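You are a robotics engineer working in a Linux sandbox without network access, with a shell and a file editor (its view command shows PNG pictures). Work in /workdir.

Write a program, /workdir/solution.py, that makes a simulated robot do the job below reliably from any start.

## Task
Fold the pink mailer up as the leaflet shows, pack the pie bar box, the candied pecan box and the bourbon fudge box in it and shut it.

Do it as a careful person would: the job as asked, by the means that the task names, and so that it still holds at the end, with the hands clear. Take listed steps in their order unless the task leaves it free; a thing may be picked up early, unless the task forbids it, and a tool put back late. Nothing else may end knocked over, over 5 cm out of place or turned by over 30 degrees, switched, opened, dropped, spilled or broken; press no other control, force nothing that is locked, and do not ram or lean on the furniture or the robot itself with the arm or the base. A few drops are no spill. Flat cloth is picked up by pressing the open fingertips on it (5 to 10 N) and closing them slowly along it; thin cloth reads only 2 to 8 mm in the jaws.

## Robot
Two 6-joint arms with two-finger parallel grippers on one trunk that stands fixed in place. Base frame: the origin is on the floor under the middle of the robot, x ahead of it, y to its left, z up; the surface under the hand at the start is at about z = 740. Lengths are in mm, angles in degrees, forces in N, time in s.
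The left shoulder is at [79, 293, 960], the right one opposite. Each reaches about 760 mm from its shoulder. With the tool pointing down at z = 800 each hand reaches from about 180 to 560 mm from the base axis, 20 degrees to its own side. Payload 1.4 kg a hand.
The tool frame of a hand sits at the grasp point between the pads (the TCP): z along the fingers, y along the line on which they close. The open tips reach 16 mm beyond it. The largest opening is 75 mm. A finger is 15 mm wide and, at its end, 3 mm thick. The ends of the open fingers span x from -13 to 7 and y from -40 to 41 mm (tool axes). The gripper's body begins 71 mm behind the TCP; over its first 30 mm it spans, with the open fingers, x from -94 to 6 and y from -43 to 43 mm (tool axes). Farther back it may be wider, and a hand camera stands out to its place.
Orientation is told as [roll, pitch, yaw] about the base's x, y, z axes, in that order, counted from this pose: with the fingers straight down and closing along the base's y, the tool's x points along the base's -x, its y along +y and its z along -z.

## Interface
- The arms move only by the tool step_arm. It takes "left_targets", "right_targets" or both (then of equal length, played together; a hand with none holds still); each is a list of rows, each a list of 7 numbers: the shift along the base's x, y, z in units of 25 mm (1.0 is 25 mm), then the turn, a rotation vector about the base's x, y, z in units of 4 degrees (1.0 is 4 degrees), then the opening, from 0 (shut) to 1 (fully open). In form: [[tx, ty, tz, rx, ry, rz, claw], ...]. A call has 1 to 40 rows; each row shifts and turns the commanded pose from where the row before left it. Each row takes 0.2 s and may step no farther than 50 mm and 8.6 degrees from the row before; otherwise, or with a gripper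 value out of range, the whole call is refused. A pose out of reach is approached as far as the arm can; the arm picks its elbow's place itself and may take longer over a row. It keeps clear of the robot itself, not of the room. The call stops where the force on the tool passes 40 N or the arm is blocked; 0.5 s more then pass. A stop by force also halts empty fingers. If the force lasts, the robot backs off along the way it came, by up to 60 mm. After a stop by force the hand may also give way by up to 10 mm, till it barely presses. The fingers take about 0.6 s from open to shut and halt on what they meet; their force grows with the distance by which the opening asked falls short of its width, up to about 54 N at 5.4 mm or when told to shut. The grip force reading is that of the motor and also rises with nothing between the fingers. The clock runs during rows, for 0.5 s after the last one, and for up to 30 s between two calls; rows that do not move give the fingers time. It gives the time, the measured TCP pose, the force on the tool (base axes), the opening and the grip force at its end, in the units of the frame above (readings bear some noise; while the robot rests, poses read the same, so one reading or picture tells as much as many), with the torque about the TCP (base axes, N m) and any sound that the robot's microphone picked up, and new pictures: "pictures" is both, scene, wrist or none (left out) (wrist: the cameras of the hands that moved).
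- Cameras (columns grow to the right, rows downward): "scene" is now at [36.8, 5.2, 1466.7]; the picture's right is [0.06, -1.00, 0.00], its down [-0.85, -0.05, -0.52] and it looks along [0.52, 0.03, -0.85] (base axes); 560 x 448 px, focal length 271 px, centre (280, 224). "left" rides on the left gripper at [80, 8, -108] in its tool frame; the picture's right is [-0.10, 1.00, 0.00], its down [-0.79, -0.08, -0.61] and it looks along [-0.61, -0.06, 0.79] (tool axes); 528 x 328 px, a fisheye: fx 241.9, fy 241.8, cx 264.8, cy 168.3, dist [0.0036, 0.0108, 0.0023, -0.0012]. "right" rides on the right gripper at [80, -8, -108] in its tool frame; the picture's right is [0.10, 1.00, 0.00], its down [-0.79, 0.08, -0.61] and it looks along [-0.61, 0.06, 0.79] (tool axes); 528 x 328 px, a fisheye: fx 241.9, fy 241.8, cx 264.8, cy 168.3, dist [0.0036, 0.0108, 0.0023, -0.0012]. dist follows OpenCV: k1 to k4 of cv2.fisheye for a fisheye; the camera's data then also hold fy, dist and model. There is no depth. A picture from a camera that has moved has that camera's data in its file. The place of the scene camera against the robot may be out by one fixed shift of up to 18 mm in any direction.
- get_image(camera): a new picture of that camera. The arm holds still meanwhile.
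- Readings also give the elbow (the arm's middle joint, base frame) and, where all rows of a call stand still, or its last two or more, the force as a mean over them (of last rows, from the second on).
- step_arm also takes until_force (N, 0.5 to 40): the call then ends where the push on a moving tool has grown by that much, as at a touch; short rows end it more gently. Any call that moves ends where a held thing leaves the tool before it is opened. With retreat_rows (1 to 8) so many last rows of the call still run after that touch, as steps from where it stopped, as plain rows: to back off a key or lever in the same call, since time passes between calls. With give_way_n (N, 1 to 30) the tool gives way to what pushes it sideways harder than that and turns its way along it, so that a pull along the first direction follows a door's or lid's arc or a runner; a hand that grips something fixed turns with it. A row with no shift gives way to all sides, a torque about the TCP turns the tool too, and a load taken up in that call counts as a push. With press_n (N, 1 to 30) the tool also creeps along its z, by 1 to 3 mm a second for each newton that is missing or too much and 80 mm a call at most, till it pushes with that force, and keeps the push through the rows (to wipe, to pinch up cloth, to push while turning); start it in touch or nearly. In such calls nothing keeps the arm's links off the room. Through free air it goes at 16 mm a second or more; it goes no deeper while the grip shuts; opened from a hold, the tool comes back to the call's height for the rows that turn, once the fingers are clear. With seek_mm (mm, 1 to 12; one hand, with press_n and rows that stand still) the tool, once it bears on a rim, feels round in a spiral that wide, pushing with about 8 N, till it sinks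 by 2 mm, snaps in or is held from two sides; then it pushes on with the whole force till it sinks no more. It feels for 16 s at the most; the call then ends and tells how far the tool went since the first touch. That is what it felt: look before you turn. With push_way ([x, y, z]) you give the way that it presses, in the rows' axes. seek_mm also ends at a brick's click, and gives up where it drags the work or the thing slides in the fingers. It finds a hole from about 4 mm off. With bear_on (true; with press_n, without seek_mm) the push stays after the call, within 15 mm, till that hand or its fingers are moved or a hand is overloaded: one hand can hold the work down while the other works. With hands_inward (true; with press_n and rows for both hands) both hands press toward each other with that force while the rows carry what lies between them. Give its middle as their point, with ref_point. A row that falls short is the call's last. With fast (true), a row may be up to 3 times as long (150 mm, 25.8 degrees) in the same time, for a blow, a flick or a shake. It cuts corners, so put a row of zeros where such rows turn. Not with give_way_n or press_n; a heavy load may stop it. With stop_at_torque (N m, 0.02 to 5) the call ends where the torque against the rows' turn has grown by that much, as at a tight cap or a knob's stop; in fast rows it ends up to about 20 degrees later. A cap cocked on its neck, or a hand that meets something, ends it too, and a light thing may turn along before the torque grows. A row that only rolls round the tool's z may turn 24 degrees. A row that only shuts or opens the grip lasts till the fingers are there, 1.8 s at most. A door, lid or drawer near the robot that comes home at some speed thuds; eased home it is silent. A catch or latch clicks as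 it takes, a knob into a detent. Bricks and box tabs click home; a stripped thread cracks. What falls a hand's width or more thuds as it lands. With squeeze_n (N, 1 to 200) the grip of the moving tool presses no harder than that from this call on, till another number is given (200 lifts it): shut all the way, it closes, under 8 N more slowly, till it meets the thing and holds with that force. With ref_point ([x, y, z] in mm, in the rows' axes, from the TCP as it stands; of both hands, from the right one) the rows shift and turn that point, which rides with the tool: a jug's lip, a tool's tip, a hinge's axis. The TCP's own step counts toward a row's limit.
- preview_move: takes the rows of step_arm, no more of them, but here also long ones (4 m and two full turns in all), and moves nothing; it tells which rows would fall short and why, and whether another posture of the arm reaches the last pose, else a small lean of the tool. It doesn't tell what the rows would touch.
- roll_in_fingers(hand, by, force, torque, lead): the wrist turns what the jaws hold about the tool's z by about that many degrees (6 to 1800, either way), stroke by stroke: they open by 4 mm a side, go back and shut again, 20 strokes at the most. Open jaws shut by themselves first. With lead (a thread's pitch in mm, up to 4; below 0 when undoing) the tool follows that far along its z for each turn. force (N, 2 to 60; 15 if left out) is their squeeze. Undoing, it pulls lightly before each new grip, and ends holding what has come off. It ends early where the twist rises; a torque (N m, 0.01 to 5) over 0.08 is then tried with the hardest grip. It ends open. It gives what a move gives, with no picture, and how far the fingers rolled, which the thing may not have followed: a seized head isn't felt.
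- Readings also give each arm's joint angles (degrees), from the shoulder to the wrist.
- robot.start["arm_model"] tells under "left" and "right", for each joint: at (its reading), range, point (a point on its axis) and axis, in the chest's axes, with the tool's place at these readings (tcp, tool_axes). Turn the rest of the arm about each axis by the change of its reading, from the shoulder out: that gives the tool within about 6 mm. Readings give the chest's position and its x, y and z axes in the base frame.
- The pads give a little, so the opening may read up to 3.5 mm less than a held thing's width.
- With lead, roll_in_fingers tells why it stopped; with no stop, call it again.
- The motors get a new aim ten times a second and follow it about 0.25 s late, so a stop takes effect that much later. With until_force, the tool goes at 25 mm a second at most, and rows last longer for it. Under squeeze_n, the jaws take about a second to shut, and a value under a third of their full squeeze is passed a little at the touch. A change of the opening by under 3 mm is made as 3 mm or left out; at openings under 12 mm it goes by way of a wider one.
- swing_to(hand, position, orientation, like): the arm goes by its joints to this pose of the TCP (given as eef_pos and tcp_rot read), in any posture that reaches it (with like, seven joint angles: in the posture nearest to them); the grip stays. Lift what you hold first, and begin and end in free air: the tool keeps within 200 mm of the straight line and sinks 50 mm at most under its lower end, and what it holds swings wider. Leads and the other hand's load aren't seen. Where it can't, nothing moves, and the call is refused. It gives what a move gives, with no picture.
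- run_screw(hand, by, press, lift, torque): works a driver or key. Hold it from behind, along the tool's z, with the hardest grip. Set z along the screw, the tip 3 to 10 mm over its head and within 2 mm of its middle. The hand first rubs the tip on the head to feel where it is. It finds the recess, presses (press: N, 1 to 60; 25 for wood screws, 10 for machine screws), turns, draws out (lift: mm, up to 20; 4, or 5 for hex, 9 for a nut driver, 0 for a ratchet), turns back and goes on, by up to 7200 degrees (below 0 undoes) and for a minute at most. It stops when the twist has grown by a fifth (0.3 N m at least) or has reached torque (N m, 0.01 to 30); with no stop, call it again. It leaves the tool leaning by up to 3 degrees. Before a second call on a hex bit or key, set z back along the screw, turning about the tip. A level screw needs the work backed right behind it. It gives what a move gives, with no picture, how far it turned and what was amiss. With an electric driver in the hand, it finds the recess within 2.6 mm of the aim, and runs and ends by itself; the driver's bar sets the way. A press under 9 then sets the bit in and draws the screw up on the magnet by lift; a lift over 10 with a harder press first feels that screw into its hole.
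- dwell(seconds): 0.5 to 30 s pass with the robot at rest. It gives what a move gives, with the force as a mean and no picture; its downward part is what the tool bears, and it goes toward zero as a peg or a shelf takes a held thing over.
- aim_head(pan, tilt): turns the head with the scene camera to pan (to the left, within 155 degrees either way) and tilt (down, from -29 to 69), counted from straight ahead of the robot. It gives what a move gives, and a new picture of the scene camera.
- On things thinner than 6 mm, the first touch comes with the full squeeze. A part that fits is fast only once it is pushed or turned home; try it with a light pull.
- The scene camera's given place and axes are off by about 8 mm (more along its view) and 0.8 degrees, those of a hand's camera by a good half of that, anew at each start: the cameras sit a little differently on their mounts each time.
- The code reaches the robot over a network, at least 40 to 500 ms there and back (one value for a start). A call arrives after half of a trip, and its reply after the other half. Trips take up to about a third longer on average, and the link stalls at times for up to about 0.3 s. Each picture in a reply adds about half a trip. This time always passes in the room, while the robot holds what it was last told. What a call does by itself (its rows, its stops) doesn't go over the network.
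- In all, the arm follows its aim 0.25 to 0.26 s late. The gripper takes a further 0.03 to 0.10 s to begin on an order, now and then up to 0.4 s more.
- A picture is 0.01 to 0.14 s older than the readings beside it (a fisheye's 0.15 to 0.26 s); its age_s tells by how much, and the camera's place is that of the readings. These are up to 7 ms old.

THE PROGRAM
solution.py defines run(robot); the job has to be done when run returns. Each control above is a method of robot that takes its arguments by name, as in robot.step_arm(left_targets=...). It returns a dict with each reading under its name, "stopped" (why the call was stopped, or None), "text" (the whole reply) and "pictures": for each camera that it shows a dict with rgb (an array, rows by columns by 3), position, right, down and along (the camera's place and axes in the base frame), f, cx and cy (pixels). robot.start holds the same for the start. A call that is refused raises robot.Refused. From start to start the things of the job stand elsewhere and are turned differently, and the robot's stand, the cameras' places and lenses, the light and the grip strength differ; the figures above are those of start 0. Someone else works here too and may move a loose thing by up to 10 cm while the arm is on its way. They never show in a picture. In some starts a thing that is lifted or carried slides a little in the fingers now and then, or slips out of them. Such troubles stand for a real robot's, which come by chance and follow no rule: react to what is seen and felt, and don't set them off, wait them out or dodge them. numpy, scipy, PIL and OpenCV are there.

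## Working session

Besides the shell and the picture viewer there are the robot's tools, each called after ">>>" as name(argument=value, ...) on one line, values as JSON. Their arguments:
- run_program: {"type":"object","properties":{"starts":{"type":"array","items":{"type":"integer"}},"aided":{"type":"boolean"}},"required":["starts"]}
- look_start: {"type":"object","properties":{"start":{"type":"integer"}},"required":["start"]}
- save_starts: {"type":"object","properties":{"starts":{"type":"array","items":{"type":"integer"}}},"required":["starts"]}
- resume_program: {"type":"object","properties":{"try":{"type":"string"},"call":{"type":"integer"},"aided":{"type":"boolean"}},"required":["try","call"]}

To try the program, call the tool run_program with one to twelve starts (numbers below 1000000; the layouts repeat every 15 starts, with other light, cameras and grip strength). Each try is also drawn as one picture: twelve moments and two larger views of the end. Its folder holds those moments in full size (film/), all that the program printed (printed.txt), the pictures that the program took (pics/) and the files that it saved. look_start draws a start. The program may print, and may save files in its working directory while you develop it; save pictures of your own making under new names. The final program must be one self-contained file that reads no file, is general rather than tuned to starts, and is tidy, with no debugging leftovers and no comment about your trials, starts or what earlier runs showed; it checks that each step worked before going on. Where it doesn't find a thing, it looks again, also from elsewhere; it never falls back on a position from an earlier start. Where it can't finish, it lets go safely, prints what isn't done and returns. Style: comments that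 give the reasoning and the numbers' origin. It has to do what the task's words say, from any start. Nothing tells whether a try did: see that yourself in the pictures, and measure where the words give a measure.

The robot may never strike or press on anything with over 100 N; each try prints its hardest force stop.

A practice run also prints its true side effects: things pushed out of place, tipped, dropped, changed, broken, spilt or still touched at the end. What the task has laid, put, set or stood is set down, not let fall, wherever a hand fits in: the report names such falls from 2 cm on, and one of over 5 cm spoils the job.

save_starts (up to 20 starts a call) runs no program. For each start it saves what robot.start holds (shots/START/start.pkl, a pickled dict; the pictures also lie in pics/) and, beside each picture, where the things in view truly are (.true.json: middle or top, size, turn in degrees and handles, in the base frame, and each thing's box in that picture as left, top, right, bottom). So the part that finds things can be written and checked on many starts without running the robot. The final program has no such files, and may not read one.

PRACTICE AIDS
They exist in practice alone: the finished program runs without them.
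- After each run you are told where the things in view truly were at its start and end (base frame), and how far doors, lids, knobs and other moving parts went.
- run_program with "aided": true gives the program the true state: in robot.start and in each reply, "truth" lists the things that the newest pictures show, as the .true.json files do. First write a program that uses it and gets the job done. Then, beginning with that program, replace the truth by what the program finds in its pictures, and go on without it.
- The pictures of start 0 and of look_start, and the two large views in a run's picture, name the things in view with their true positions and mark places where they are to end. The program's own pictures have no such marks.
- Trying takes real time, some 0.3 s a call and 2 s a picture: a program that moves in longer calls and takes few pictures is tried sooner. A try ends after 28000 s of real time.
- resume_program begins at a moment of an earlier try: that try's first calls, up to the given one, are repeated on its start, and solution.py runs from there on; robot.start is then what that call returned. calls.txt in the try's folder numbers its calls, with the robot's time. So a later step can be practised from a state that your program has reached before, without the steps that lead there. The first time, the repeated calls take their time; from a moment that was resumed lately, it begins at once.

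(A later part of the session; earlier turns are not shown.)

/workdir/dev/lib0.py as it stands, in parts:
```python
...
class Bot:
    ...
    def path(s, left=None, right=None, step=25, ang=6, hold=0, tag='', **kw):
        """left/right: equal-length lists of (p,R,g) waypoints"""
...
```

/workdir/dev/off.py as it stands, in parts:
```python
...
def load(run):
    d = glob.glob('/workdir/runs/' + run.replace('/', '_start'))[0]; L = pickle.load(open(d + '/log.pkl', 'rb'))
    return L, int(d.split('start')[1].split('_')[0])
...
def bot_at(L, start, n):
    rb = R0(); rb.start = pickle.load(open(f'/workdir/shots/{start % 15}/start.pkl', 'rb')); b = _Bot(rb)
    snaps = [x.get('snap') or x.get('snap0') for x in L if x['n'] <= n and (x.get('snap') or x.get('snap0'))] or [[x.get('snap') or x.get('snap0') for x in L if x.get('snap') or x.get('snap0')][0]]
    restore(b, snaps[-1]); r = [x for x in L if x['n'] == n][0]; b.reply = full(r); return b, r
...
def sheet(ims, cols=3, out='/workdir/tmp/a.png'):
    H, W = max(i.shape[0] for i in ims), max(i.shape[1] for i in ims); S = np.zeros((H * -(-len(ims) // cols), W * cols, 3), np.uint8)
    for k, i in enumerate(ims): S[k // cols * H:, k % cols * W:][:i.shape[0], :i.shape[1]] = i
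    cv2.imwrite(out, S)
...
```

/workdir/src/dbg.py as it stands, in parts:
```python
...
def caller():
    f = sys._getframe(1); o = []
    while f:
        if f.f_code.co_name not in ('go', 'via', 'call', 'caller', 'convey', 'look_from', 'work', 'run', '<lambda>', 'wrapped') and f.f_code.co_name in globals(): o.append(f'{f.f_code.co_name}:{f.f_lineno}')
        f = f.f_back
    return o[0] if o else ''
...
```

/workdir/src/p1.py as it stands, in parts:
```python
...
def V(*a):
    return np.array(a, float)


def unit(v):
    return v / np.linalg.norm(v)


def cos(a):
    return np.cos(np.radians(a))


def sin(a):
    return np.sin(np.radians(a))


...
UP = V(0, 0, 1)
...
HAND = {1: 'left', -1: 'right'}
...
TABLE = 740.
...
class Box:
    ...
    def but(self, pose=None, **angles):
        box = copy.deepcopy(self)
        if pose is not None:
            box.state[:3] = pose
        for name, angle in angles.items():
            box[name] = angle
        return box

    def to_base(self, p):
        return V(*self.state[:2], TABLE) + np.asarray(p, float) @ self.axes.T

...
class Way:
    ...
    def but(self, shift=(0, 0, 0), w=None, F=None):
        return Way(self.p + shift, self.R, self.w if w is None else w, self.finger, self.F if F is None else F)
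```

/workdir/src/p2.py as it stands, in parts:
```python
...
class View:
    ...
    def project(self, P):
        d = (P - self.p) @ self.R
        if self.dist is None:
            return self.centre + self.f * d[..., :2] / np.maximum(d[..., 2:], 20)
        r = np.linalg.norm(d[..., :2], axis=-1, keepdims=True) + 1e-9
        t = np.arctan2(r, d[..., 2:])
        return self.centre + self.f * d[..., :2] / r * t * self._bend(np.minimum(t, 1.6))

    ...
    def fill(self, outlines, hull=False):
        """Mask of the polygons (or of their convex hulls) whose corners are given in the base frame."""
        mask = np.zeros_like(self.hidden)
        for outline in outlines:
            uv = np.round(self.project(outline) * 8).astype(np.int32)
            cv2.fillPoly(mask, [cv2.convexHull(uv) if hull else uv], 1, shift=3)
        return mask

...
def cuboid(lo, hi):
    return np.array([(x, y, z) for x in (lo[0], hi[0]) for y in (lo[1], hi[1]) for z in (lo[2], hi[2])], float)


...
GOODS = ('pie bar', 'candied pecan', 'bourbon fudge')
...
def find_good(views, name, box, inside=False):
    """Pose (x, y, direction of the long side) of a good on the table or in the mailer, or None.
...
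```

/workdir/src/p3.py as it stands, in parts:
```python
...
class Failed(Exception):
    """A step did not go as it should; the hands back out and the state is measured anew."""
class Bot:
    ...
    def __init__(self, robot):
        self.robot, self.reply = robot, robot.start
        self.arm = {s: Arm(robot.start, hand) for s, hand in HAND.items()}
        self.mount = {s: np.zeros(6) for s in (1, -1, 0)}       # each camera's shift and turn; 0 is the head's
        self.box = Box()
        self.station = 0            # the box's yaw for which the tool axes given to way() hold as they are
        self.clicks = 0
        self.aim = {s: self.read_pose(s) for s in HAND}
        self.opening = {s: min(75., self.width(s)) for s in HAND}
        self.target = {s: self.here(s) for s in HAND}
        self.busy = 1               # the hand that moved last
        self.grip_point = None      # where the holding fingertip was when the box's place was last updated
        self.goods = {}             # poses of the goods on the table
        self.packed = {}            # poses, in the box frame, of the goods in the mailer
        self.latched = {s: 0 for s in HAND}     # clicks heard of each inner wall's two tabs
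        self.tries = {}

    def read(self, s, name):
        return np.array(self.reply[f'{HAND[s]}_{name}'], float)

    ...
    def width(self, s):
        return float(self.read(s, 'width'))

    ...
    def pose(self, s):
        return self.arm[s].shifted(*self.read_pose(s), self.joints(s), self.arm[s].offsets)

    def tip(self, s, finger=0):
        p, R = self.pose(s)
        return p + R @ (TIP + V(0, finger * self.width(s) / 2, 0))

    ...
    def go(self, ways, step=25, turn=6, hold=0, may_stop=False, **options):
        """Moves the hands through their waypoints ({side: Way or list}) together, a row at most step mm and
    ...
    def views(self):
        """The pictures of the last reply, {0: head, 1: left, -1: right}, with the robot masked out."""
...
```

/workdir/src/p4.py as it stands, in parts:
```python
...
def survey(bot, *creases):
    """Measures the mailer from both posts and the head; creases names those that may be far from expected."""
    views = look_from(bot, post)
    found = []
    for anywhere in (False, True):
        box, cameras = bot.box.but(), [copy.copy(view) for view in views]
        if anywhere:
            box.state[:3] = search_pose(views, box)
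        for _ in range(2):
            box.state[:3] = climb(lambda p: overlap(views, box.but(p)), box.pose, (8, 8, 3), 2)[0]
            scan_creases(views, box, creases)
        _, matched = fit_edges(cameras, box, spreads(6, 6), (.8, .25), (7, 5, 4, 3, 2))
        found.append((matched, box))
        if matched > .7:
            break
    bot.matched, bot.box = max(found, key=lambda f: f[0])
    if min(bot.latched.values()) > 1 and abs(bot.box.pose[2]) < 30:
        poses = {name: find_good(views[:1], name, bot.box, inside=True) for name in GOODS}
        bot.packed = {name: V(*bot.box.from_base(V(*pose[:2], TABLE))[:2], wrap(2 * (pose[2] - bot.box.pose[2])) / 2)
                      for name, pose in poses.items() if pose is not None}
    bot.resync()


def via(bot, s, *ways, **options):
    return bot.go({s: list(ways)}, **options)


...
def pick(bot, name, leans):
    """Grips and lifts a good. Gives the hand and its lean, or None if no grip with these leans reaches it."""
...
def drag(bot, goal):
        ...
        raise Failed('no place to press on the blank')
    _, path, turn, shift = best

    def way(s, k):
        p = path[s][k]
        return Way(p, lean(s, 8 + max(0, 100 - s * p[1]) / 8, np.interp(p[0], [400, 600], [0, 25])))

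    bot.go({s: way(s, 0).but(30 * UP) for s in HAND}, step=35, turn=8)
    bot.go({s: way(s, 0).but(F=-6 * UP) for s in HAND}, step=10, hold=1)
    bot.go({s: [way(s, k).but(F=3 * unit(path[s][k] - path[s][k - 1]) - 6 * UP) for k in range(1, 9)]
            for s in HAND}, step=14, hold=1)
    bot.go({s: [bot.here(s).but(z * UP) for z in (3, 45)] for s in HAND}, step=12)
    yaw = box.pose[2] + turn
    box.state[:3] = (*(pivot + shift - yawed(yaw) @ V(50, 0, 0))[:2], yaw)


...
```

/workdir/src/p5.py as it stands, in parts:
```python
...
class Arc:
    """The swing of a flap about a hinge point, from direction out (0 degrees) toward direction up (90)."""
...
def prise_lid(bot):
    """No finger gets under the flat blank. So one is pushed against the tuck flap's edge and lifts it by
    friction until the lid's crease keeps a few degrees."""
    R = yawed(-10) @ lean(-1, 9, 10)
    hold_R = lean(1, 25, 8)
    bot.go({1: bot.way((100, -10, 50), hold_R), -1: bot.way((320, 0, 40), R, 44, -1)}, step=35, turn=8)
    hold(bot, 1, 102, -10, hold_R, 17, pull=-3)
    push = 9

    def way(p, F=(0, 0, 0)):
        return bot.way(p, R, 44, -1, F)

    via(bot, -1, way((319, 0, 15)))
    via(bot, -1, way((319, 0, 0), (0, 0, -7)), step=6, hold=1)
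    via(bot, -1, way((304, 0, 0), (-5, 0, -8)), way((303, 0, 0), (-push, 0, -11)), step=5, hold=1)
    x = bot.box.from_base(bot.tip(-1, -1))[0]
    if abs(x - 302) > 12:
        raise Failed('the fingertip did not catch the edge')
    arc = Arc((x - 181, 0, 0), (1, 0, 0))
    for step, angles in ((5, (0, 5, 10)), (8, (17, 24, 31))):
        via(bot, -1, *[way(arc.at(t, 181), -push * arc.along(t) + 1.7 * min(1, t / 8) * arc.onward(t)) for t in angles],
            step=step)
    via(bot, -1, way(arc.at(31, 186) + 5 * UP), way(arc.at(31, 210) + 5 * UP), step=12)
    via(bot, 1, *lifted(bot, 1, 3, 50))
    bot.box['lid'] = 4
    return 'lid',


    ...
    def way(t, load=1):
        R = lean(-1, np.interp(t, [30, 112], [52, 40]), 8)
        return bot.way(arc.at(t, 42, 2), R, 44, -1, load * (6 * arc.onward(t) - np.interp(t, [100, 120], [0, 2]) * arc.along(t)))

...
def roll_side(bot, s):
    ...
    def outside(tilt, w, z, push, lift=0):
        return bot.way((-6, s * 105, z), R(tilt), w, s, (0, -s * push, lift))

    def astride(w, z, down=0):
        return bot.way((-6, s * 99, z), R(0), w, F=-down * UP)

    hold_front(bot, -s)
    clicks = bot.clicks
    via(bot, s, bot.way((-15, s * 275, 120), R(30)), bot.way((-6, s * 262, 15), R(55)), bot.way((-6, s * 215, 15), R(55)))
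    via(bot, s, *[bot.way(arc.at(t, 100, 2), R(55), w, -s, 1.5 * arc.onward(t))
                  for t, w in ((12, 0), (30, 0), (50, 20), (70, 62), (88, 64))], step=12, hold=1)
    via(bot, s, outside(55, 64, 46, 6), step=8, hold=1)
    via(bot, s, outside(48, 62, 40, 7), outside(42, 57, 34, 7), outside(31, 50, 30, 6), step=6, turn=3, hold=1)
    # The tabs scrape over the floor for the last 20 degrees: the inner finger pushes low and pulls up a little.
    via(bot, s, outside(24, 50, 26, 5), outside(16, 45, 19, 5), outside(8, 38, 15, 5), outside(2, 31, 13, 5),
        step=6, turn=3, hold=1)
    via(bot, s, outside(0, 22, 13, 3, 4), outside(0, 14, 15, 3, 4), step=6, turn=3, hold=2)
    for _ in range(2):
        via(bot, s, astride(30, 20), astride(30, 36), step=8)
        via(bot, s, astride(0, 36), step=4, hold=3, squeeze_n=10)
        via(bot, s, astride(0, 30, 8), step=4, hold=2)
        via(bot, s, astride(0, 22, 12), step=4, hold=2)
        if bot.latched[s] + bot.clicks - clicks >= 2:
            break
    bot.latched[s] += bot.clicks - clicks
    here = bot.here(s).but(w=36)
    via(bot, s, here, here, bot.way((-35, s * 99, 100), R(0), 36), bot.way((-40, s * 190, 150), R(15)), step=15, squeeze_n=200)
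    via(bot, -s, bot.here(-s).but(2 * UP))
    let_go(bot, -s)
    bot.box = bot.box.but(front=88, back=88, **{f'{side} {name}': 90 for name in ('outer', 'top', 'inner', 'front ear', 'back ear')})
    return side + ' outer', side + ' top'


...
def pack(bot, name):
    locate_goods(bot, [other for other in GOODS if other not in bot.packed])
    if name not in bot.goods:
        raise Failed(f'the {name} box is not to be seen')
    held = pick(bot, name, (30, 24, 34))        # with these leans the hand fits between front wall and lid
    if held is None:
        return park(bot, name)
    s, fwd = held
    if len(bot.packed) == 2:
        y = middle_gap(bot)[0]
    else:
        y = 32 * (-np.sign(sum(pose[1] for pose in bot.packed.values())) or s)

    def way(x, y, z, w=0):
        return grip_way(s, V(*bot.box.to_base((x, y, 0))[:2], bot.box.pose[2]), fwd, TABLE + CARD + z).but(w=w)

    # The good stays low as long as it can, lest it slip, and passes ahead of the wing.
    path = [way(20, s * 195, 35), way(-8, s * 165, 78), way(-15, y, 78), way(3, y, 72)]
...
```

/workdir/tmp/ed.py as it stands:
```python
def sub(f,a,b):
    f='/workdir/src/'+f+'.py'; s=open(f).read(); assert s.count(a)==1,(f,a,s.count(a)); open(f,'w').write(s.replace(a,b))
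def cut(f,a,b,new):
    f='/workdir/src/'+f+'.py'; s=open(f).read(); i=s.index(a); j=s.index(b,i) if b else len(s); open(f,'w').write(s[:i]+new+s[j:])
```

```bash
cd /workdir && cat > tmp/e1.py <<'E'
exec(open('/workdir/tmp/ed.py').read())
sub('p5',"""    if abs(x - 302) > 12:
        raise Failed('the fingertip did not catch the edge')
    arc = Arc((x - 181, 0, 0), (1, 0, 0))
""","""    if x < 290:
        raise Failed('the fingertip did not catch the edge')
    arc = Arc((np.clip(x, 298, 308) - 181, 0, 0), (1, 0, 0))
""")
cut('p5',"    # The tabs scrape over the floor","    bot.latched[s] += bot.clicks - clicks","""    via(bot, s, outside(24, 50, 26, 5), outside(16, 46, 19, 5, -2), outside(8, 42, 13, 5, -4), step=6, turn=3)
    for squeeze in (13, 17, 13, 21):
        if bot.width(s) > 10.5:
            # The tabs scrape over the floor for the last 20 degrees. Friction locks the wall against any push but
            # one at its very foot.
            via(bot, s, outside(2, 36, 9, 4, -4), step=6, turn=3, hold=1)
            via(bot, s, outside(0, 24, 9, 3), outside(0, 12, 11, 2, 1), astride(0, 13), step=4, hold=3, squeeze_n=200)
        via(bot, s, astride(17, 15), astride(17, 33), step=8)
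        via(bot, s, astride(0, 33), hold=3, squeeze_n=200)
        if bot.width(s) < 10.5:
            via(bot, s, astride(0, 28, 9), astride(0, 20, 13), step=4, hold=2, squeeze_n=squeeze)
        if bot.latched[s] + bot.clicks - clicks >= 2:
            break
""")
# drag: measured height, more force
sub('p4',"""    bot.go({s: way(s, 0).but(F=-6 * UP) for s in HAND}, step=10, hold=1)
    bot.go({s: [way(s, k).but(F=3 * unit(path[s][k] - path[s][k - 1]) - 6 * UP) for k in range(1, 9)]
            for s in HAND}, step=14, hold=1)
""","""    bot.go({s: way(s, 0).but(F=-7 * UP) for s in HAND}, step=10, hold=1)
    for s in HAND:      # each millimetre of error in height is 2 N, so the height is taken from the touch
        path[s][:, 2] = bot.tip(s)[2]
    bot.go({s: [way(s, k).but(F=5 * unit(path[s][k] - path[s][k - 1]) - 10 * UP) for k in range(1, 9)]
            for s in HAND}, step=14, hold=1)
""")
sub('p4',"""for z in (3, 45)] for s in HAND}, step=12)""","""for z in (3, 45)] for s in HAND}, step=12)""")
# goods inside
sub('p3',"""        self.packed = {}            # poses, in the box frame, of the goods in the mailer
""","""        self.brought = set()        # the goods that have been carried to the mailer
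        self.packed = {}            # poses, in the box frame, of those that are seen in it
""")
sub('p4',"""    if min(bot.latched.values()) > 1 and abs(bot.box.pose[2]) < 30:
        poses = {name: find_good(views[:1], name, bot.box, inside=True) for name in GOODS}""","""    if abs(bot.box.pose[2]) < 30:
        poses = {name: find_good(views[:1], name, bot.box, inside=True) for name in bot.brought}""")
sub('p5',"""    s, fwd = held
    if len(bot.packed) == 2:""","""    s, fwd = held
    bot.brought.add(name)
    if len(bot.packed) == 2:""")
E
python3 tmp/e1.py && ./mk "FILM=('roll_side','fold_wing','pack','lower','spread','shut')" 075/4 181
```

```text
(no output)
```

>>> resume_program(try="075_start4", call=181, aided=true)

```text
start 4: the program ran to its end; ended at 1187 s after 227 calls; force stops 1, the hardest at 40 N; side effects: none; picture: runs/076_start4/film.png
truly, at the start (base frame, mm): pink mailer middle [428.0, -13.0, 741.0], turned -130.0 degrees; pie bar box middle [386.0, 239.0, 750.0], turned -38.0 degrees; pink mailer inside top [431.0, -16.0, 743.0], turned -130.0 degrees; candied pecan box middle [382.0, 495.0, 750.0], turned 92.0 degrees; bourbon fudge box middle [528.0, -297.0, 750.0], turned 78.0 degrees; pink mailer front wall middle [355.0, 48.0, 741.0], turned to 0.0 degrees (shut 90.0, open 0.0); pink mailer left front ear middle [437.0, 146.0, 741.0], turned to -0.0 degrees (shut 90.0, open 0.0); pink mailer right front ear middle [273.0, -52.0, 741.0], turned to -0.0 degrees (shut 90.0, open 0.0); pink mailer left outer wall middle [514.0, 91.0, 741.0], turned to 0.0 degrees (shut 90.0, open 0.0); pink mailer left wall top middle [536.0, 118.0, 741.0], turned to 0.0 degrees (shut 90.0, open 0.0); pink mailer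 left inner wall middle [558.0, 144.0, 741.0], turned to 0.0 degrees (shut 90.0, open 0.0); pink mailer right lid wing middle [502.0, -224.0, 741.0], turned to 0.0 degrees (shut 90.0, open 0.0); pink mailer right outer wall middle [342.0, -117.0, 741.0], turned to 0.0 degrees (shut 90.0, open 0.0); pink mailer right back ear middle [419.0, -172.0, 741.0], turned to 0.0 degrees (shut 90.0, open 0.0); pink mailer right inner wall middle [298.0, -171.0, 741.0], turned to 0.0 degrees (shut 90.0, open 0.0); pink mailer right wall top middle [320.0, -144.0, 741.0], turned to 0.0 degrees (shut 90.0, open 0.0)
truly, at the end (base frame, mm): pink mailer middle [400.0, -11.0, 741.0], turned -88.0 degrees; pie bar box middle [469.0, 423.0, 750.0], turned -90.0 degrees; pink mailer inside top [404.0, -11.0, 743.0], turned -88.0 degrees; candied pecan box middle [400.0, 17.0, 753.0], turned 98.0 degrees; bourbon fudge box middle [427.0, -442.0, 750.0], turned 90.0 degrees; pink mailer right lid wing middle [450.0, -101.0, 870.0], turned to 90.1 degrees (shut 90.0, open 0.0); pink mailer left lid wing middle [442.0, 84.0, 870.0], turned to 85.6 degrees (shut 90.0, open 0.0); pink mailer right wall top middle [404.0, -111.0, 805.0], turned to 76.4 degrees (shut 90.0, open 0.0); pink mailer left wall top middle [396.0, 89.0, 804.0], turned to 93.0 degrees (shut 90.0, open 0.0); pink mailer right outer wall middle [404.0, -114.0, 773.0], turned to 89.7 degrees (shut 90.0, open 0.0); pink mailer right inner wall middle [404.0, -107.0, 775.0], turned to 102.7 degrees (shut 90.0, open 0.0); pink mailer tuck flap middle [455.0, -9.0, 950.0], turned to 45.7 degrees (shut 90.0, open 0.0); pink mailer left outer wall middle [396.0, 92.0, 773.0], turned to 89.6 degrees (shut 90.0, open 0.0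); pink mailer left inner wall middle [396.0, 85.0, 773.0], turned to 86.4 degrees (shut 90.0, open 0.0); pink mailer lid middle [469.0, -8.0, 867.0], turned to -2.7 degrees (shut 90.0, open 0.0); pink mailer front wall middle [336.0, -14.0, 773.0], turned to 90.2 degrees (shut 90.0, open 0.0)
truly, parts that move: pink mailer front wall turns from 90 (shut) to 0 (open) degrees: 0 at the start, 0 to 158.5 on the way, 90.2 at the end; pink mailer left front ear turns from 90 (shut) to 0 (open) degrees: -0 at the start, -66.4 to 159 on the way, 89.6 at the end; pink mailer right front ear turns from 90 (shut) to 0 (open) degrees: -0 at the start, -66.4 to 171.8 on the way, 89.6 at the end; pink mailer left outer wall turns from 90 (shut) to 0 (open) degrees: 0 at the start, 0 to 90.4 on the way, 89.6 at the end; pink mailer left wall top turns from 90 (shut) to 0 (open) degrees: 0 at the start, -0.1 to 99.4 on the way, 93 at the end; pink mailer left inner wall turns from 90 (shut) to 0 (open) degrees: 0 at the start, 0 to 105.6 on the way, 86.4 at the end; pink mailer right lid wing turns from 90 (shut) to 0 (open) degrees: 0 at the start, -0.1 to 172 on the way, 90.1 at the end; pink mailer right outer wall turns from 90 (shut) to 0 (open) degrees: 0 at the start, -0.1 to 91 on the way, 89.7 at the end
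  ! 302 lower:942 stopped in row 3 (left hand): the force on the tool changed by as much as was asked; the commanded p
  FAILED 306 pack['pie bar'] FAILED the good came down on something
  ! 311 withdraw:831 right hand out of reach, approached as far as the arm can: row 6 (row 6: joint 4 at its end (1 is at
  FAILED 327 pack['candied pecan'] FAILED the good is not in the hand, or it met something
  ! 332 withdraw:831 right hand out of reach, approached as far as the arm can: row 6 (row 6: joint 4 at its end (1 is at
  ! 344 lower:942 stopped in row 3 (left hand): the force on the tool changed by as much as was asked; the commanded p
  FAILED 348 pack['candied pecan'] FAILED the good came down on something
  ! 353 withdraw:831 right hand out of reach, approached as far as the arm can: row 5 (row 5: joint 4 at its end (1 is at
  ! 370 lower:942 stopped in row 8 (left hand): the force on the tool changed by as much as was asked; the commanded p
  ! 398 spread:1435 stopped in row 10 (left hand): the force on the tool passed its limit at 40 N (the readings are from
  FAILED 398 spread FAILED stopped in row 10 (left hand): the force on the tool passed its limit 
Not finished: ('spread',) did not work
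```

```bash
cd /workdir && cat > trs <<'E'
#!/bin/bash
# compact trace: trs RUN/START a b PATTERN [DROP regex of panels]
./tr $1 $2 $3 400 | grep -E "${4:-.}" | sed -E "s/ (${5:-zzz})-?[0-9]+//g; s/stopped in row/STOP/; s/\((left|right) hand\)//; s/the held thing left the tool.*/held/; s/the force on the tool/F/" | cut -c1-${6:-150}
E
chmod +x trs; ./trs 076/4 186 262 'roll_side.*(M\[|click)|^==' 'fr|ba|li|tu|[LR][fb]e'
```

```text
187 roll_side:1324 r[-8,-126,74]F[2,-1,-2]w62 M[439,2,1] Rou88 Rto5 Rin4
188 roll_side:1326 r[-10,-88,77]F[-2,-9,4]w62 M[440,5,2] Rou91 Rto35 Rin12
189 roll_side:1327 r[-6,-82,55]F[-2,-7,4]w50 M[442,8,3] Rou91 Rto76 Rin19
191 roll_side:1333 r[-7,-85,14]F[-1,-4,3]w35 M[442,8,3] Rou89 Rto83 Rin72
192 roll_side:1334 r[-5,-101,15]F[3,2,-4]w9 M[440,7,2] Rou90 Rto70 Rin110
194 roll_side:1336 r[-10,-102,31]F[1,1,-1]w9 M[440,7,2] Rou90 Rto74 Rin106
195 roll_side:1338 r[-12,-103,21]F[-1,2,16]w9 M[440,6,2] Rou90 Rto81 Rin99 heard: click, click
== 200 roll_side[-1] M[442,6,2] Rou90 Rto79 Rin100 | m0.95 e[0,-2,0] Rto+10 Rin-10
== 210 open_lid M[444,7,1] Rou90 Rto79 Rin100 | m0.88 e[1,-1,1] Rto+10
== 218 crease_side[1] M[452,3,2] Lou6 Rou90 Rto79 Rin100 | m0.92 e[1,-1,1]
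== 226 crease_side[1] M[451,3,2] Lou21 Rou90 Rto79 Rin100 | m0.94 e[0,-1,1]
232 roll_side:1324 l[-8,123,74]F[1,2,-2]w65 M[452,5,3] Lou88 Lto5 Lin4 Rou90 Rto79 Rin100
233 roll_side:1326 l[-8,85,77]F[-2,8,4]w65 M[453,2,2] Lou90 Lto33 Lin13 Rou90 Rto79 Rin100
234 roll_side:1327 l[-4,82,54]F[1,6,3]w50 M[456,-3,0] Lou90 Lto82 Lin11 Rou90 Rto79 Rin100
236 roll_side:1333 l[-4,83,16]F[-0,4,4]w36 M[456,-3,0] Lou90 Lto99 Lin52 Rou90 Rto79 Rin100
237 roll_side:1334 l[-3,100,15]F[3,-3,-1]w9 M[455,-2,1] Lou90 Lto75 Lin106 Rou90 Rto79 Rin100
239 roll_side:1336 l[-12,99,33]F[2,1,-1]w9 M[454,0,1] Lou90 Lto80 Lin100 Rou90 Rto79 Rin100 heard: click, click
240 roll_side:1338 l[-12,101,21]F[-4,1,21]w9 M[454,0,1] Lou90 Lto81 Lin100 Rou90 Rto79 Rin100
== 244 roll_side[1] M[454,-1,1] Lou90 Lto82 Lin98 Rou90 Rto79 Rin101 | m0.82 e[1,-1,1] Lto+23 Lin-8
== 250 carry[] M[393,3,4] Lou90 Lto82 Lin97 Rou90 Rto79 Rin101 | m0.94 e[1,-1,0] Lin-8
== 260 fold_wing[1] M[395,9,7] Lwi19 Lou90 Lto82 Lin97 Rou90 Rto79 Rin101 | m0.82 e[1,1,0] Lwi-11 Lin-7
```

```bash
cd /workdir && ./trs 076/4 250 410 '^==|^--|packed|fold_wing:.*M\[|pack|lower|spread.*M\[|lay_as' 'fr|ba|tu|[LR]([fb]e|ou|to|in)'
```

```text
== 250 carry[] M[393,3,4] li-20 | m0.94 e[1,-1,0]
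256 fold_wing:1373 l[84,82,120]F[4,3,1]w64 M[398,6,3] li8 Lwi19
257 fold_wing:1375 l[70,64,125]F[-3,1,0]w0 M[398,6,3] Lwi20
== 260 fold_wing[1] M[395,9,7] li-2 Lwi19 | m0.82 e[1,1,0] Lwi-11
266 fold_wing:1373 l[49,77,114]F[3,3,0]w64 M[399,13,7] li-7 Lwi108
267 fold_wing:1375 l[64,71,113]F[-1,5,-3]w4 M[398,13,8] li-8 Lwi172
== 270 fold_wing[1] M[398,13,8] li-7 Lwi90 | m0.87 e[1,0,-0] Lwi+8
== 277 carry[] M[390,4,-3] li-6 Lwi90 | m0.94 e[0,1,0]
283 fold_wing:1373 r[58,-83,116]F[3,-2,-1]w64 M[396,9,-7] Rwi106
284 fold_wing:1375 r[67,-74,116]F[-3,-2,-4]w4 M[397,10,-6] li-9 Rwi172
== 287 fold_wing[-1] M[397,10,-6] Lwi86 Rwi91 | m0.90 e[1,-0,1]
== 294 carry[] M[388,4,0] Lwi86 Rwi91 | m0.92 e[1,1,1]
301 pack:1414 l[15,21,63]F[-6,2,21]w46
302 lower:942 l[-16,104,63]F[-2,2,4]w46 r[-107,-473,211]F[-1,-1,0]w0 M[417,-82,-5] li3 Rwi91 STOP 3 : F changed by as much as was asked; the commanded
303 pack:1419 l[-25,170,85]F[2,-1,-2]w46
304 lay_aside:963 l[72,418,21]F[0,-0,1]w46
305 lower:942 l[-3,508,3]F[-4,-1,4]w46 M[417,-82,-5] Lwi90 Rwi91
306 lay_aside:966 l[66,422,68]F[1,0,-3]w68
== 315 pack['pie bar'] FAILED M[417,-82,-5] li3 Lwi90 Rwi91 | m0.89 e[-0,-1,-0] Lwi+8 Lto+16
== 321 carry[] M[390,0,0] Lwi90 Rwi91 | m0.91 e[1,1,0] Lwi+8
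== 336 pack['candied pecan'] FAILED M[390,0,0] Lwi90 Rwi91 | m0.86 e[1,-1,-0] Lwi+8 Lto+16 Rwi+7
343 pack:1414 l[1,-35,55]F[-5,1,18]w45
344 lower:942 l[-14,97,54]F[-4,1,2]w45 r[-15,-428,210]F[-1,1,-0]w0 M[384,-133,-14] Lwi102 STOP 3 : F changed by as much as was asked; the commanded po
345 pack:1419 l[-23,165,86]F[3,-1,-1]w45
346 lay_aside:963 l[-40,499,23]F[0,-0,0]w45
347 lower:942 l[-197,603,5]F[0,0,2]w45 M[384,-134,-15] Rwi90
348 lay_aside:966 l[-44,499,70]F[1,-0,-2]w68
== 356 pack['candied pecan'] FAILED M[384,-134,-15] Lwi90 Rwi90 | m0.84 e[0,3,1] Lwi+7
== 362 carry[] M[388,0,0] Lwi90 Rwi90 | m0.90 e[0,1,0]
369 pack:1414 l[-8,-32,43]F[-1,-0,2]w45
370 lower:942 l[-9,36,17]F[3,-2,2]w45 r[-71,-487,209]F[-1,0,-1]w0 M[385,-68,-6] Lwi90 STOP 8 : F changed by as much as was asked; the commanded pose n
371 pack:1423 l[-58,200,152]F[3,-1,1]w53
== 373 pack['candied pecan'] M[386,-67,-6] Lwi86 Rwi90 | m0.87 e[1,0,1] Lwi+9
== 380 carry[] M[388,-2,0] Lwi86 Rwi90 | m0.94 e[1,1,-0]
382 spread:1435 l[0,13,20]F[-4,4,20]w46 M[392,-6,1] li-5 Lwi86 Rwi90
== 385 spread M[395,-6,1] li-3 Lwi86 Rwi90 | m0.91 e[0,2,0] tu+9 Lin+6
387 spread:1435 l[0,38,22]F[-2,8,23]w45 M[407,-32,2] li-5 Lwi86 Rwi90
== 390 spread M[407,-32,2] li-3 Lwi86 Rwi90 | m0.92 e[1,1,0]
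== 396 carry[] M[389,-4,0] li-2 Lwi86 Rwi90 | m0.94 e[1,1,0] Lin+6
398 spread:1435 l[5,22,23]F[-1,-1,6]w46 r[-5,-250,220]F[-0,-0,0]w0 M[392,-6,1] li-6 Lwi86 Rwi90 STOP 10 : F passed its limit at 40 N (the readings are
== 404 spread FAILED M[392,-6,1] Lwi86 Rwi90 | m0.88 e[1,1,0] Lin+11 Rin+16
406 spread:1435 l[-0,21,20]F[-2,5,20]w47 M[399,-10,2] li-5 Lwi86 Rwi90
== 408 spread M[400,-11,2] li-3 Lwi86 Rwi90 | m0.90 e[1,1,1]
```

```bash
cd /workdir && grep packed runs/076_start4/trace.txt | tail -4; ./m.py 076/4 299-302s 372-373s 384-385s c=3 crop=200,120,380,290 f=0.9; python3 -c "
import pickle
L=pickle.load(open('/workdir/runs/076_start4/log.pkl','rb'))
print([(r['n'],r['tag'][:6],list(r['pictures'])) for r in L if r.get('pictures') and r['n']>360])"
```

```text
   packed pie T[78,453,10,-2]t0[77,26,74] can T[-1,32,13,6]t0[-3,30,2] bou T[6,-410,10,-2]t0
   packed pie T[80,427,10,0]t0[84,42,-88] can T[-1,32,13,6]t0[-2,30,6] bou T[38,-438,10,0]t0
   packed pie T[84,428,10,-1]t0[79,51,-68] can T[2,34,13,6]t0[1,31,4] bou T[27,-437,10,-1]t0
   packed pie T[84,431,10,-2]t0[81,42,-74] can T[1,28,13,6]t0[1,26,3] bou T[12,-432,10,-2]t0
[(362, 'survey', ['scene', 'right', 'left']), (364, 'locate', ['scene']), (365, 'pick:9', ['left']), (370, 'lower:', ['scene']), (372, 'survey', ['scene', 'right', 'left']), (379, 'survey', ['scene', 'right', 'left']), (382, 'spread', ['scene']), (384, 'survey', ['scene', 'right', 'left']), (387, 'spread', ['scene']), (389, 'survey', ['scene', 'right', 'left']), (396, 'survey', ['scene', 'right', 'left']), (398, 'spread', ['scene']), (403, 'survey', ['scene', 'right', 'left']), (406, 'spread', ['scene']), (408, 'survey', ['scene', 'right', 'left'])]
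```

```bash
cd /workdir && python3 - <<'E'
exec(open('dev/off.py').read())
L,st=load('076/4'); b,r=bot_at(L,st,384); V_=b.views(); ims=[]
for s in (0,1,-1):
    rgb=b.reply['pictures'][HAND.get(s,'scene')]['rgb']; im=np.ascontiguousarray(rgb[...,::-1])
    if s==0: im=cv2.resize(im[170:290,205:365],None,fx=3.3,fy=3.3,interpolation=cv2.INTER_CUBIC)
    else: im=cv2.rotate(im,cv2.ROTATE_180)
    ims.append(im)
sheet(ims)
E
```

```text
(no output)
```

View /workdir/tmp/a.png

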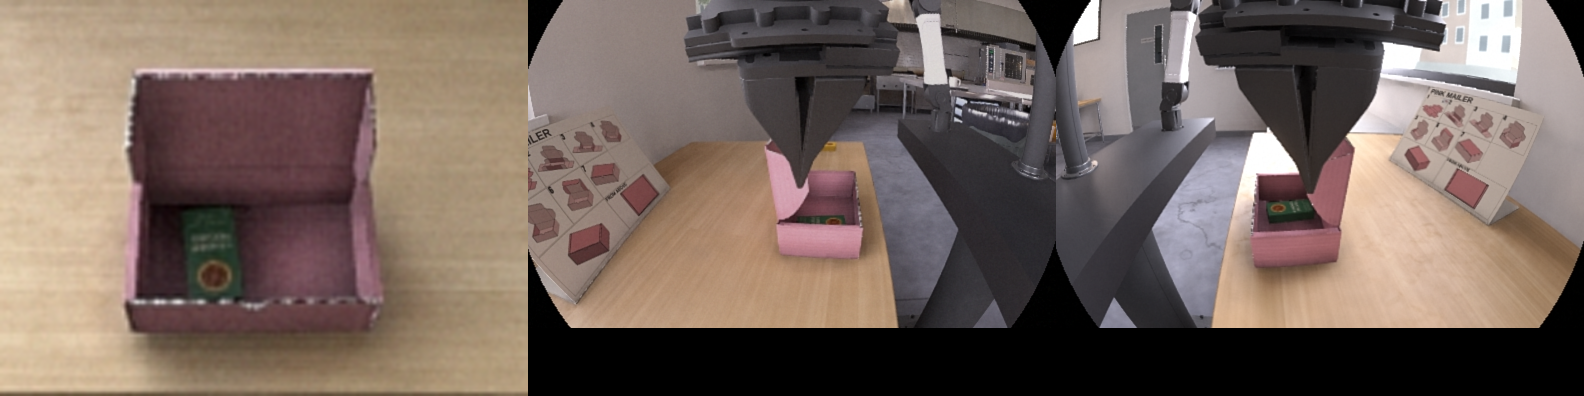

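```bash
cd /workdir && python3 - <<'E'
exec(open('dev/off.py').read())
np.set_printoptions(precision=2)
L,st=load('076/4'); b,r=bot_at(L,st,384); v=b.views()[0]
red,yel=v.log[...,0]-v.log[...,1],v.log[...,1]-v.log[...,2]
tab=(v.fill([cuboid((300,-480,TABLE),(680,540,TABLE))],hull=True)>0)&(v.hidden==0)
r0,y0=np.median(red[tab]),np.median(yel[tab]); print(r0,y0)
def at(p): 
    uv=v.project(np.array([p])); return [round(float(v.pick(a,uv)[0]),2) for a in (red-r0,yel-y0,v.log[...,1])]
for p in [(0,-40,3),(40,-40,3),(58,-10,3),(58,70,3),(0,75,3),(62,40,20),(62,0,50),(-1,45,23),(30,30,23)]: print(p,at(b.box.to_base(p)))
for n in GOODS:
    t=r['T'][n+' box']; c=V(*t['centre'])+V(0,0,10); u=V(cos(t['yaw']+90),sin(t['yaw']+90),0); print(n,[at(c+k*u) for k in (-32,-10,10,32)])
E
ls runs/066*/ runs/070*/ | head -20
```

```text
0.120707035 0.16466904
(0, -40, 3) [0.25, -0.26, 4.49]
(40, -40, 3) [0.24, -0.25, 4.26]
(58, -10, 3) [0.23, -0.23, 3.88]
(58, 70, 3) [0.36, -0.27, 3.02]
(0, 75, 3) [0.19, -0.23, 3.92]
(62, 40, 20) [0.19, -0.17, 3.67]
(62, 0, 50) [0.26, -0.24, 4.21]
(-1, 45, 23) [-0.38, 0.02, 4.25]
(30, 30, 23) [-0.39, 0.08, 4.14]
pie bar [[0.08, -0.09, 5.13], [0.01, -0.1, 5.29], [0.07, -0.0, 5.27], [0.03, 0.01, 5.27]]
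candied pecan [[-0.39, 0.07, 4.12], [-0.23, 0.01, 4.38], [-0.15, 0.12, 4.31], [0.27, 0.06, 4.08]]
bourbon fudge [[0.04, 0.37, 5.2], [0.04, 0.37, 5.06], [0.04, 0.38, 5.28], [0.2, 0.06, 4.74]]
runs/066_start10/:
calls.txt
film
film.png
log.pkl
pics
printed.txt
solution.py

runs/070_start10/:
calls.txt
film
film.png
log.pkl
pics
printed.txt
solution.py
```

```bash
cd /workdir && python3 - <<'E'
import pickle,cv2,numpy as np
ims=[]
for run in ('066','067'):
    L=pickle.load(open(f'runs/{run}_start10/log.pkl','rb'))
    S=[r for r in L if 'scene' in (r.get('pictures') or {})]
    r=S[-1] if run=='066' else S[0]
    im=r['pictures']['scene']['rgb']; im=cv2.imdecode(im,1) if im.ndim==1 else im[:,:,::-1].copy()
    cv2.imwrite(f'tmp/in{run}.png',im)
    ims.append(cv2.resize(im[170:300,205:375],None,fx=3.3,fy=3.3,interpolation=cv2.INTER_CUBIC))
cv2.imwrite('tmp/a.png',np.hstack(ims))
E
```

```text
(no output)
```

View /workdir/tmp/a.png

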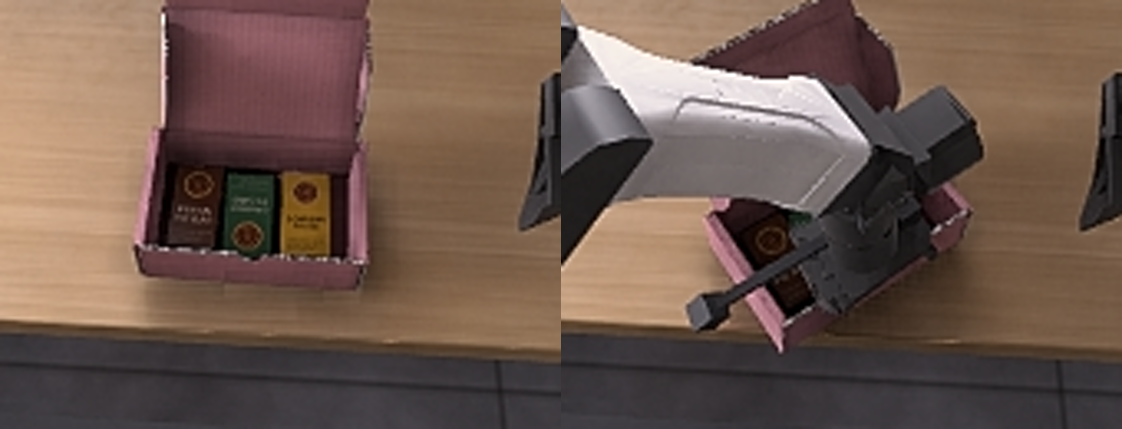

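```bash
cd /workdir && python3 - <<'E'
import cv2,numpy as np
im=cv2.imread('tmp/in066.png')[...,::-1].astype(np.float32); lg=np.log(cv2.GaussianBlur(im,(0,0),.7)+12)
red,yel=lg[...,0]-lg[...,1],lg[...,1]-lg[...,2]
r0,y0=np.median(red[180:260,120:200]),np.median(yel[180:260,120:200]); print(r0,y0)
np.set_printoptions(precision=2,linewidth=200,suppress=True)
for v in (214,222,232,242):
    print(v); print((red[v,250:320:3]-r0)); print((yel[v,250:320:3]-y0))
E
```

```text
0.16746807 0.18666863
214
[0.12 0.34 0.25 0.25 0.23 0.24 0.22 0.21 0.21 0.22 0.21 0.22 0.22 0.23 0.22 0.23 0.22 0.23 0.23 0.23 0.24 0.24 0.12 0.07]
[-0.19 -0.31 -0.23 -0.23 -0.22 -0.23 -0.23 -0.23 -0.23 -0.23 -0.23 -0.24 -0.23 -0.23 -0.23 -0.24 -0.23 -0.24 -0.23 -0.23 -0.24 -0.26 -0.07  0.07]
222
[ 0.14  0.31  0.31  0.3   0.31  0.23  0.34  0.31 -0.27 -0.28 -0.2  -0.11 -0.03  0.26  0.15  0.16  0.21  0.21  0.24  0.26  0.31  0.18  0.13  0.07]
[-0.24 -0.27 -0.22 -0.    0.13  0.07  0.11 -0.01 -0.02 -0.01 -0.01 -0.05 -0.09 -0.04  0.14  0.11  0.17  0.21  0.04 -0.24 -0.31 -0.28 -0.09  0.03]
232
[ 0.27  0.18  0.21  0.11  0.2   0.29  0.3   0.24 -0.39 -0.27 -0.29 -0.31 -0.38  0.15  0.16  0.17  0.18  0.18  0.17  0.31  0.25  0.2   0.18  0.07]
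[-0.29 -0.23 -0.15 -0.11 -0.05 -0.01  0.   -0.    0.05 -0.01  0.01  0.02  0.04  0.28  0.76  0.64  0.57  0.76  0.44 -0.22 -0.29 -0.29 -0.14  0.04]
242
[ 0.31  0.3   0.06  0.09  0.12  0.17  0.21 -0.1  -0.28  0.26  0.37  0.09 -0.37  0.16  0.17  0.17  0.17  0.18  0.15  0.33  0.25  0.19  0.19  0.09]
[-0.28 -0.29 -0.17 -0.13 -0.13 -0.1  -0.08 -0.06  0.11  0.23  0.22  0.16  0.07  0.3   0.81  0.8   0.81  0.83  0.4  -0.22 -0.3  -0.29 -0.17  0.04]
```

```bash
cd /workdir && cut -c1-170 runs/060_start10/printed.txt | tail -32; awk '/def wing|def fold_wing/,/^def [a-z]*[^g]\(/' runs/060_start10/solution.py | head -30
```

```text
159 home l[3,98,22]F[-2,-0,15] M445,15,19 Lfe=90 Lin=99 Lout=90 Ltop=81 Rin=90 Rout=90 Rtop=89 bw=89 fw=89 lid=-25
160 off l[3,97,108]F[0,-1,-2] M445,15,19 Lfe=90 Lin=98 Lout=90 Ltop=82 Rin=90 Rout=90 Rtop=89 bw=89 fw=89 lid=-25
163 pinch l[-65,45,39]F[-2,2,1] M448,21,24 Lfe=90 Lin=98 Lout=90 Ltop=82 Rin=90 Rout=90 Rtop=89 bw=89 fw=90 lid=-25
164 move l[-64,42,40]F[4,-2,-1] M391,9,6 Lfe=90 Lin=98 Lout=90 Ltop=82 Rin=90 Rout=90 Rtop=89 bw=89 fw=90 lid=-25
170 hold r[-10,-18,3]F[-0,-5,27] M391,9,5 Lfe=90 Lin=98 Lout=90 Ltop=82 Rin=90 Rout=90 Rtop=89 bw=89 fw=90 lid=-25
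172 Lwing l[59,116,141]F[3,4,-2] M391,9,5 Lfe=90 Lin=98 Lout=90 Ltop=82 Lwing=45 Rfe=90 Rin=90 Rout=90 Rtop=89 bw=91 fw=90 lid=-14
173 Lwing l[52,89,147]F[-1,2,-1] M391,9,5 Lfe=90 Lin=98 Ltop=82 Lwing=96 Rfe=90 Rin=90 Rout=90 Rtop=89 bw=91 fw=90 lid=-22 tuck=44
174 Lwing l[64,73,148]F[0,1,1] M391,9,5 Lfe=90 Lin=98 Ltop=82 Lwing=116 Rfe=90 Rin=90 Rout=90 Rtop=89 bw=90 fw=90 lid=-29 tuck=44
175 back l[0,190,150]F[4,1,-1] M391,9,5 Lin=98 Lout=90 Ltop=82 Lwing=59 Rin=90 Rout=90 Rtop=89 bw=90 fw=90 lid=-25
180 hold l[-9,17,5]F[0,6,24] M391,9,5 Lin=98 Lout=90 Ltop=82 Lwing=59 Rin=90 Rout=90 Rtop=89 bw=90 fw=90 lid=-25
182 Rwing r[56,-120,136]F[3,-4,-2] M391,9,5 Lfe=90 Lin=98 Lout=90 Ltop=82 Rfe=90 Rin=90 Rout=90 Rtop=89 Rwing=42 bw=91 fw=90
183 Rwing r[52,-93,142]F[4,-3,-1] M391,9,5 Lfe=90 Lin=98 Lout=90 Ltop=82 Rin=90 Rout=90 Rtop=89 Rwing=89 bw=91 fw=90 lid=-17
184 Rwing r[79,-64,135]F[-4,-4,2] M391,9,5 Lin=98 Lout=90 Ltop=82 Rin=90 Rout=90 Rtop=89 Rwing=133 bw=89 fw=90 lid=-36 tuck=44
185 back r[-0,-191,145]F[3,-1,-1] M391,9,5 Lin=98 Lout=90 Ltop=82 Lwing=58 Rin=90 Rout=90 Rtop=89 Rwing=68 bw=89 fw=90 lid=-27
def fold_wing(b, s, most):
    h = HAND[s]; n = 'LR'[s < 0] + 'wing'; b.touching = (n,)
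    def R(t): return rv([0, 0, s * np.interp(t, [0, 70, 150], [28, 22, 35])]) @ lean(s, 54)
    def W(t, N=2.5, d=40):
        ang = {n: t, 'lid': np.interp(t, [60, 110, 150], [-18, -24, -34])}
        return b.way(b.box.at(n, 200, s * (92 + d), -np.interp(t, [0, 60, 120], [9, 5, 7]), **ang), R(t), F=N * b.box.frames(ang)[n][0][:, 2], **ang)
    start = W(0, 0).but(b.box.Z @ V(30, 0, -10))
    via(b, s, b.way((30, s * 200, 150), R(0)), start.but(b.box.Z @ V(0, s * 50, 10)), start)
    for T in ((0, 20, 40, 60), (80, 100), np.linspace(100, most, 4)[1:]):
        b.go(n, step=12, hold=1, pictures='both', **{h: [W(t) for t in T]})
    b.go('back', step=18, pictures='both', **{h: [W(t, 0) for t in np.linspace(most, 65, 5)[1:]] + [b.way((0, s * 190, 150), R(60), lid=-25)]})

def move_box(b, s, goal):
    h = HAND[s]; t = b.box.ang['fw']; A = Arc((-64, 45 * s, 1), (-1, 0, 0)); R = lean(s, 10, 90 - t, 90); b.touching = ('fw',)
    via(b, s, b.way(A.at(t, 115), R, 40), b.way(A.at(t, 38), R, 40))
    b.go('pinch', hold=2, squeeze_n=40, **{h: b.way(A.at(t, 38), R, 0)})
    p0 = b.box.pose.copy(); ways = []
    for k in np.linspace(0, 1, 4)[1:]:
        b.box.pose = p0 + k * V(*(goal[:2] - p0[:2]), wrap(goal[2] - p0[2])); ways.append(b.way(A.at(t, 38) + 2 * UP, R, 0))
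    b.blind = 1; b.go('move', step=12, ang=4, hold=1, pictures='scene', **{h: ways}); b.blind = 0
    via(b, s, b.here(h).but(w=40), b.here(h).but(w=40), b.way(A.at(t, 115), R, 40), squeeze_n=200, pictures='scene')
def enter(b, s):
```

```bash
cd /workdir && cat >> src/dbg.py <<'E'
SPLIT = ()
_via = via
def via(bot, s, *ways, **o):
    if sys._getframe(1).f_code.co_name in SPLIT and 'hold' in o: return all([_via(bot, s, w, **o) for w in ways])
    return _via(bot, s, *ways, **o)
E
sed -i "s/not in ('go', 'via', 'call'/not in ('go', 'via', '_via', '<listcomp>', 'call'/" src/dbg.py
./mk "FILM=('fold_wing',); FILM_CAMS='both'; SPLIT=('fold_wing',); STOP=lambda b: True" 076/4 250
```

```text
(no output)
```

>>> resume_program(try="076_start4", call=250, aided=true)

```text
start 4: the program ran to its end; ended at 739 s after 20 calls; force stops 0; side effects: none; picture: runs/077_start4/film.png
truly, at the start (base frame, mm): pink mailer middle [428.0, -13.0, 741.0], turned -130.0 degrees; pie bar box middle [386.0, 239.0, 750.0], turned -38.0 degrees; pink mailer inside top [431.0, -16.0, 743.0], turned -130.0 degrees; candied pecan box middle [382.0, 495.0, 750.0], turned 92.0 degrees; bourbon fudge box middle [528.0, -297.0, 750.0], turned 78.0 degrees; pink mailer front wall middle [355.0, 48.0, 741.0], turned to 0.0 degrees (shut 90.0, open 0.0); pink mailer left front ear middle [437.0, 146.0, 741.0], turned to -0.0 degrees (shut 90.0, open 0.0); pink mailer right front ear middle [273.0, -52.0, 741.0], turned to -0.0 degrees (shut 90.0, open 0.0); pink mailer left outer wall middle [514.0, 91.0, 741.0], turned to 0.0 degrees (shut 90.0, open 0.0); pink mailer left wall top middle [536.0, 118.0, 741.0], turned to 0.0 degrees (shut 90.0, open 0.0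); pink mailer left inner wall middle [558.0, 144.0, 741.0], turned to 0.0 degrees (shut 90.0, open 0.0); pink mailer right lid wing middle [502.0, -224.0, 741.0], turned to 0.0 degrees (shut 90.0, open 0.0); pink mailer right outer wall middle [342.0, -117.0, 741.0], turned to 0.0 degrees (shut 90.0, open 0.0); pink mailer right back ear middle [419.0, -172.0, 741.0], turned to 0.0 degrees (shut 90.0, open 0.0); pink mailer right inner wall middle [298.0, -171.0, 741.0], turned to 0.0 degrees (shut 90.0, open 0.0); pink mailer right wall top middle [320.0, -144.0, 741.0], turned to 0.0 degrees (shut 90.0, open 0.0)
truly, at the end (base frame, mm): pink mailer middle [405.0, 23.0, 741.0], turned -83.0 degrees; pie bar box middle [479.0, 419.0, 750.0], turned -89.0 degrees; pink mailer inside top [409.0, 23.0, 743.0], turned -83.0 degrees; candied pecan box middle [382.0, 495.0, 750.0], turned 92.0 degrees; bourbon fudge box middle [427.0, -442.0, 750.0], turned 90.0 degrees; pink mailer left lid wing middle [453.0, 145.0, 868.0], turned to 4.1 degrees (shut 90.0, open 0.0); pink mailer left wall top middle [393.0, 122.0, 805.0], turned to 80.9 degrees (shut 90.0, open 0.0); pink mailer right lid wing middle [483.0, -84.0, 868.0], turned to 0.1 degrees (shut 90.0, open 0.0); pink mailer tuck flap middle [452.0, 28.0, 950.0], turned to 42.7 degrees (shut 90.0, open 0.0); pink mailer left outer wall middle [392.0, 125.0, 773.0], turned to 89.6 degrees (shut 90.0, open 0.0); pink mailer left inner wall middle [393.0, 118.0, 775.0], turned to 98.4 degrees (shut 90.0, open 0.0); pink mailer right wall top middle [417.0, -77.0, 805.0], turned to 78.7 degrees (shut 90.0, open 0.0); pink mailer lid middle [469.0, 31.0, 867.0], turned to -2.4 degrees (shut 90.0, open 0.0); pink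 mailer right outer wall middle [418.0, -80.0, 773.0], turned to 89.7 degrees (shut 90.0, open 0.0); pink mailer right inner wall middle [417.0, -73.0, 775.0], turned to 100.6 degrees (shut 90.0, open 0.0); pink mailer back wall middle [468.0, 30.0, 773.0], turned to 91.1 degrees (shut 90.0, open 0.0)
truly, parts that move: pink mailer front wall turns from 90 (shut) to 0 (open) degrees: 0 at the start, 0 to 89.6 on the way, 89.6 at the end; pink mailer left front ear turns from 90 (shut) to 0 (open) degrees: -0 at the start, -0 to 91 on the way, 89.6 at the end; pink mailer right front ear turns from 90 (shut) to 0 (open) degrees: -0 at the start, -0 to 110.9 on the way, 89.6 at the end; pink mailer left outer wall turns from 90 (shut) to 0 (open) degrees: 0 at the start, 0 to 90.4 on the way, 89.6 at the end; pink mailer left wall top turns from 90 (shut) to 0 (open) degrees: 0 at the start, -0.1 to 99.4 on the way, 80.9 at the end; pink mailer left inner wall turns from 90 (shut) to 0 (open) degrees: 0 at the start, 0 to 107.7 on the way, 98.4 at the end; pink mailer right lid wing turns from 90 (shut) to 0 (open) degrees: 0 at the start, 0 to 0.1 on the way, 0.1 at the end; pink mailer right outer wall turns from 90 (shut) to 0 (open) degrees: 0 at the start, 0 to 91 on the way, 89.7 at the end
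```

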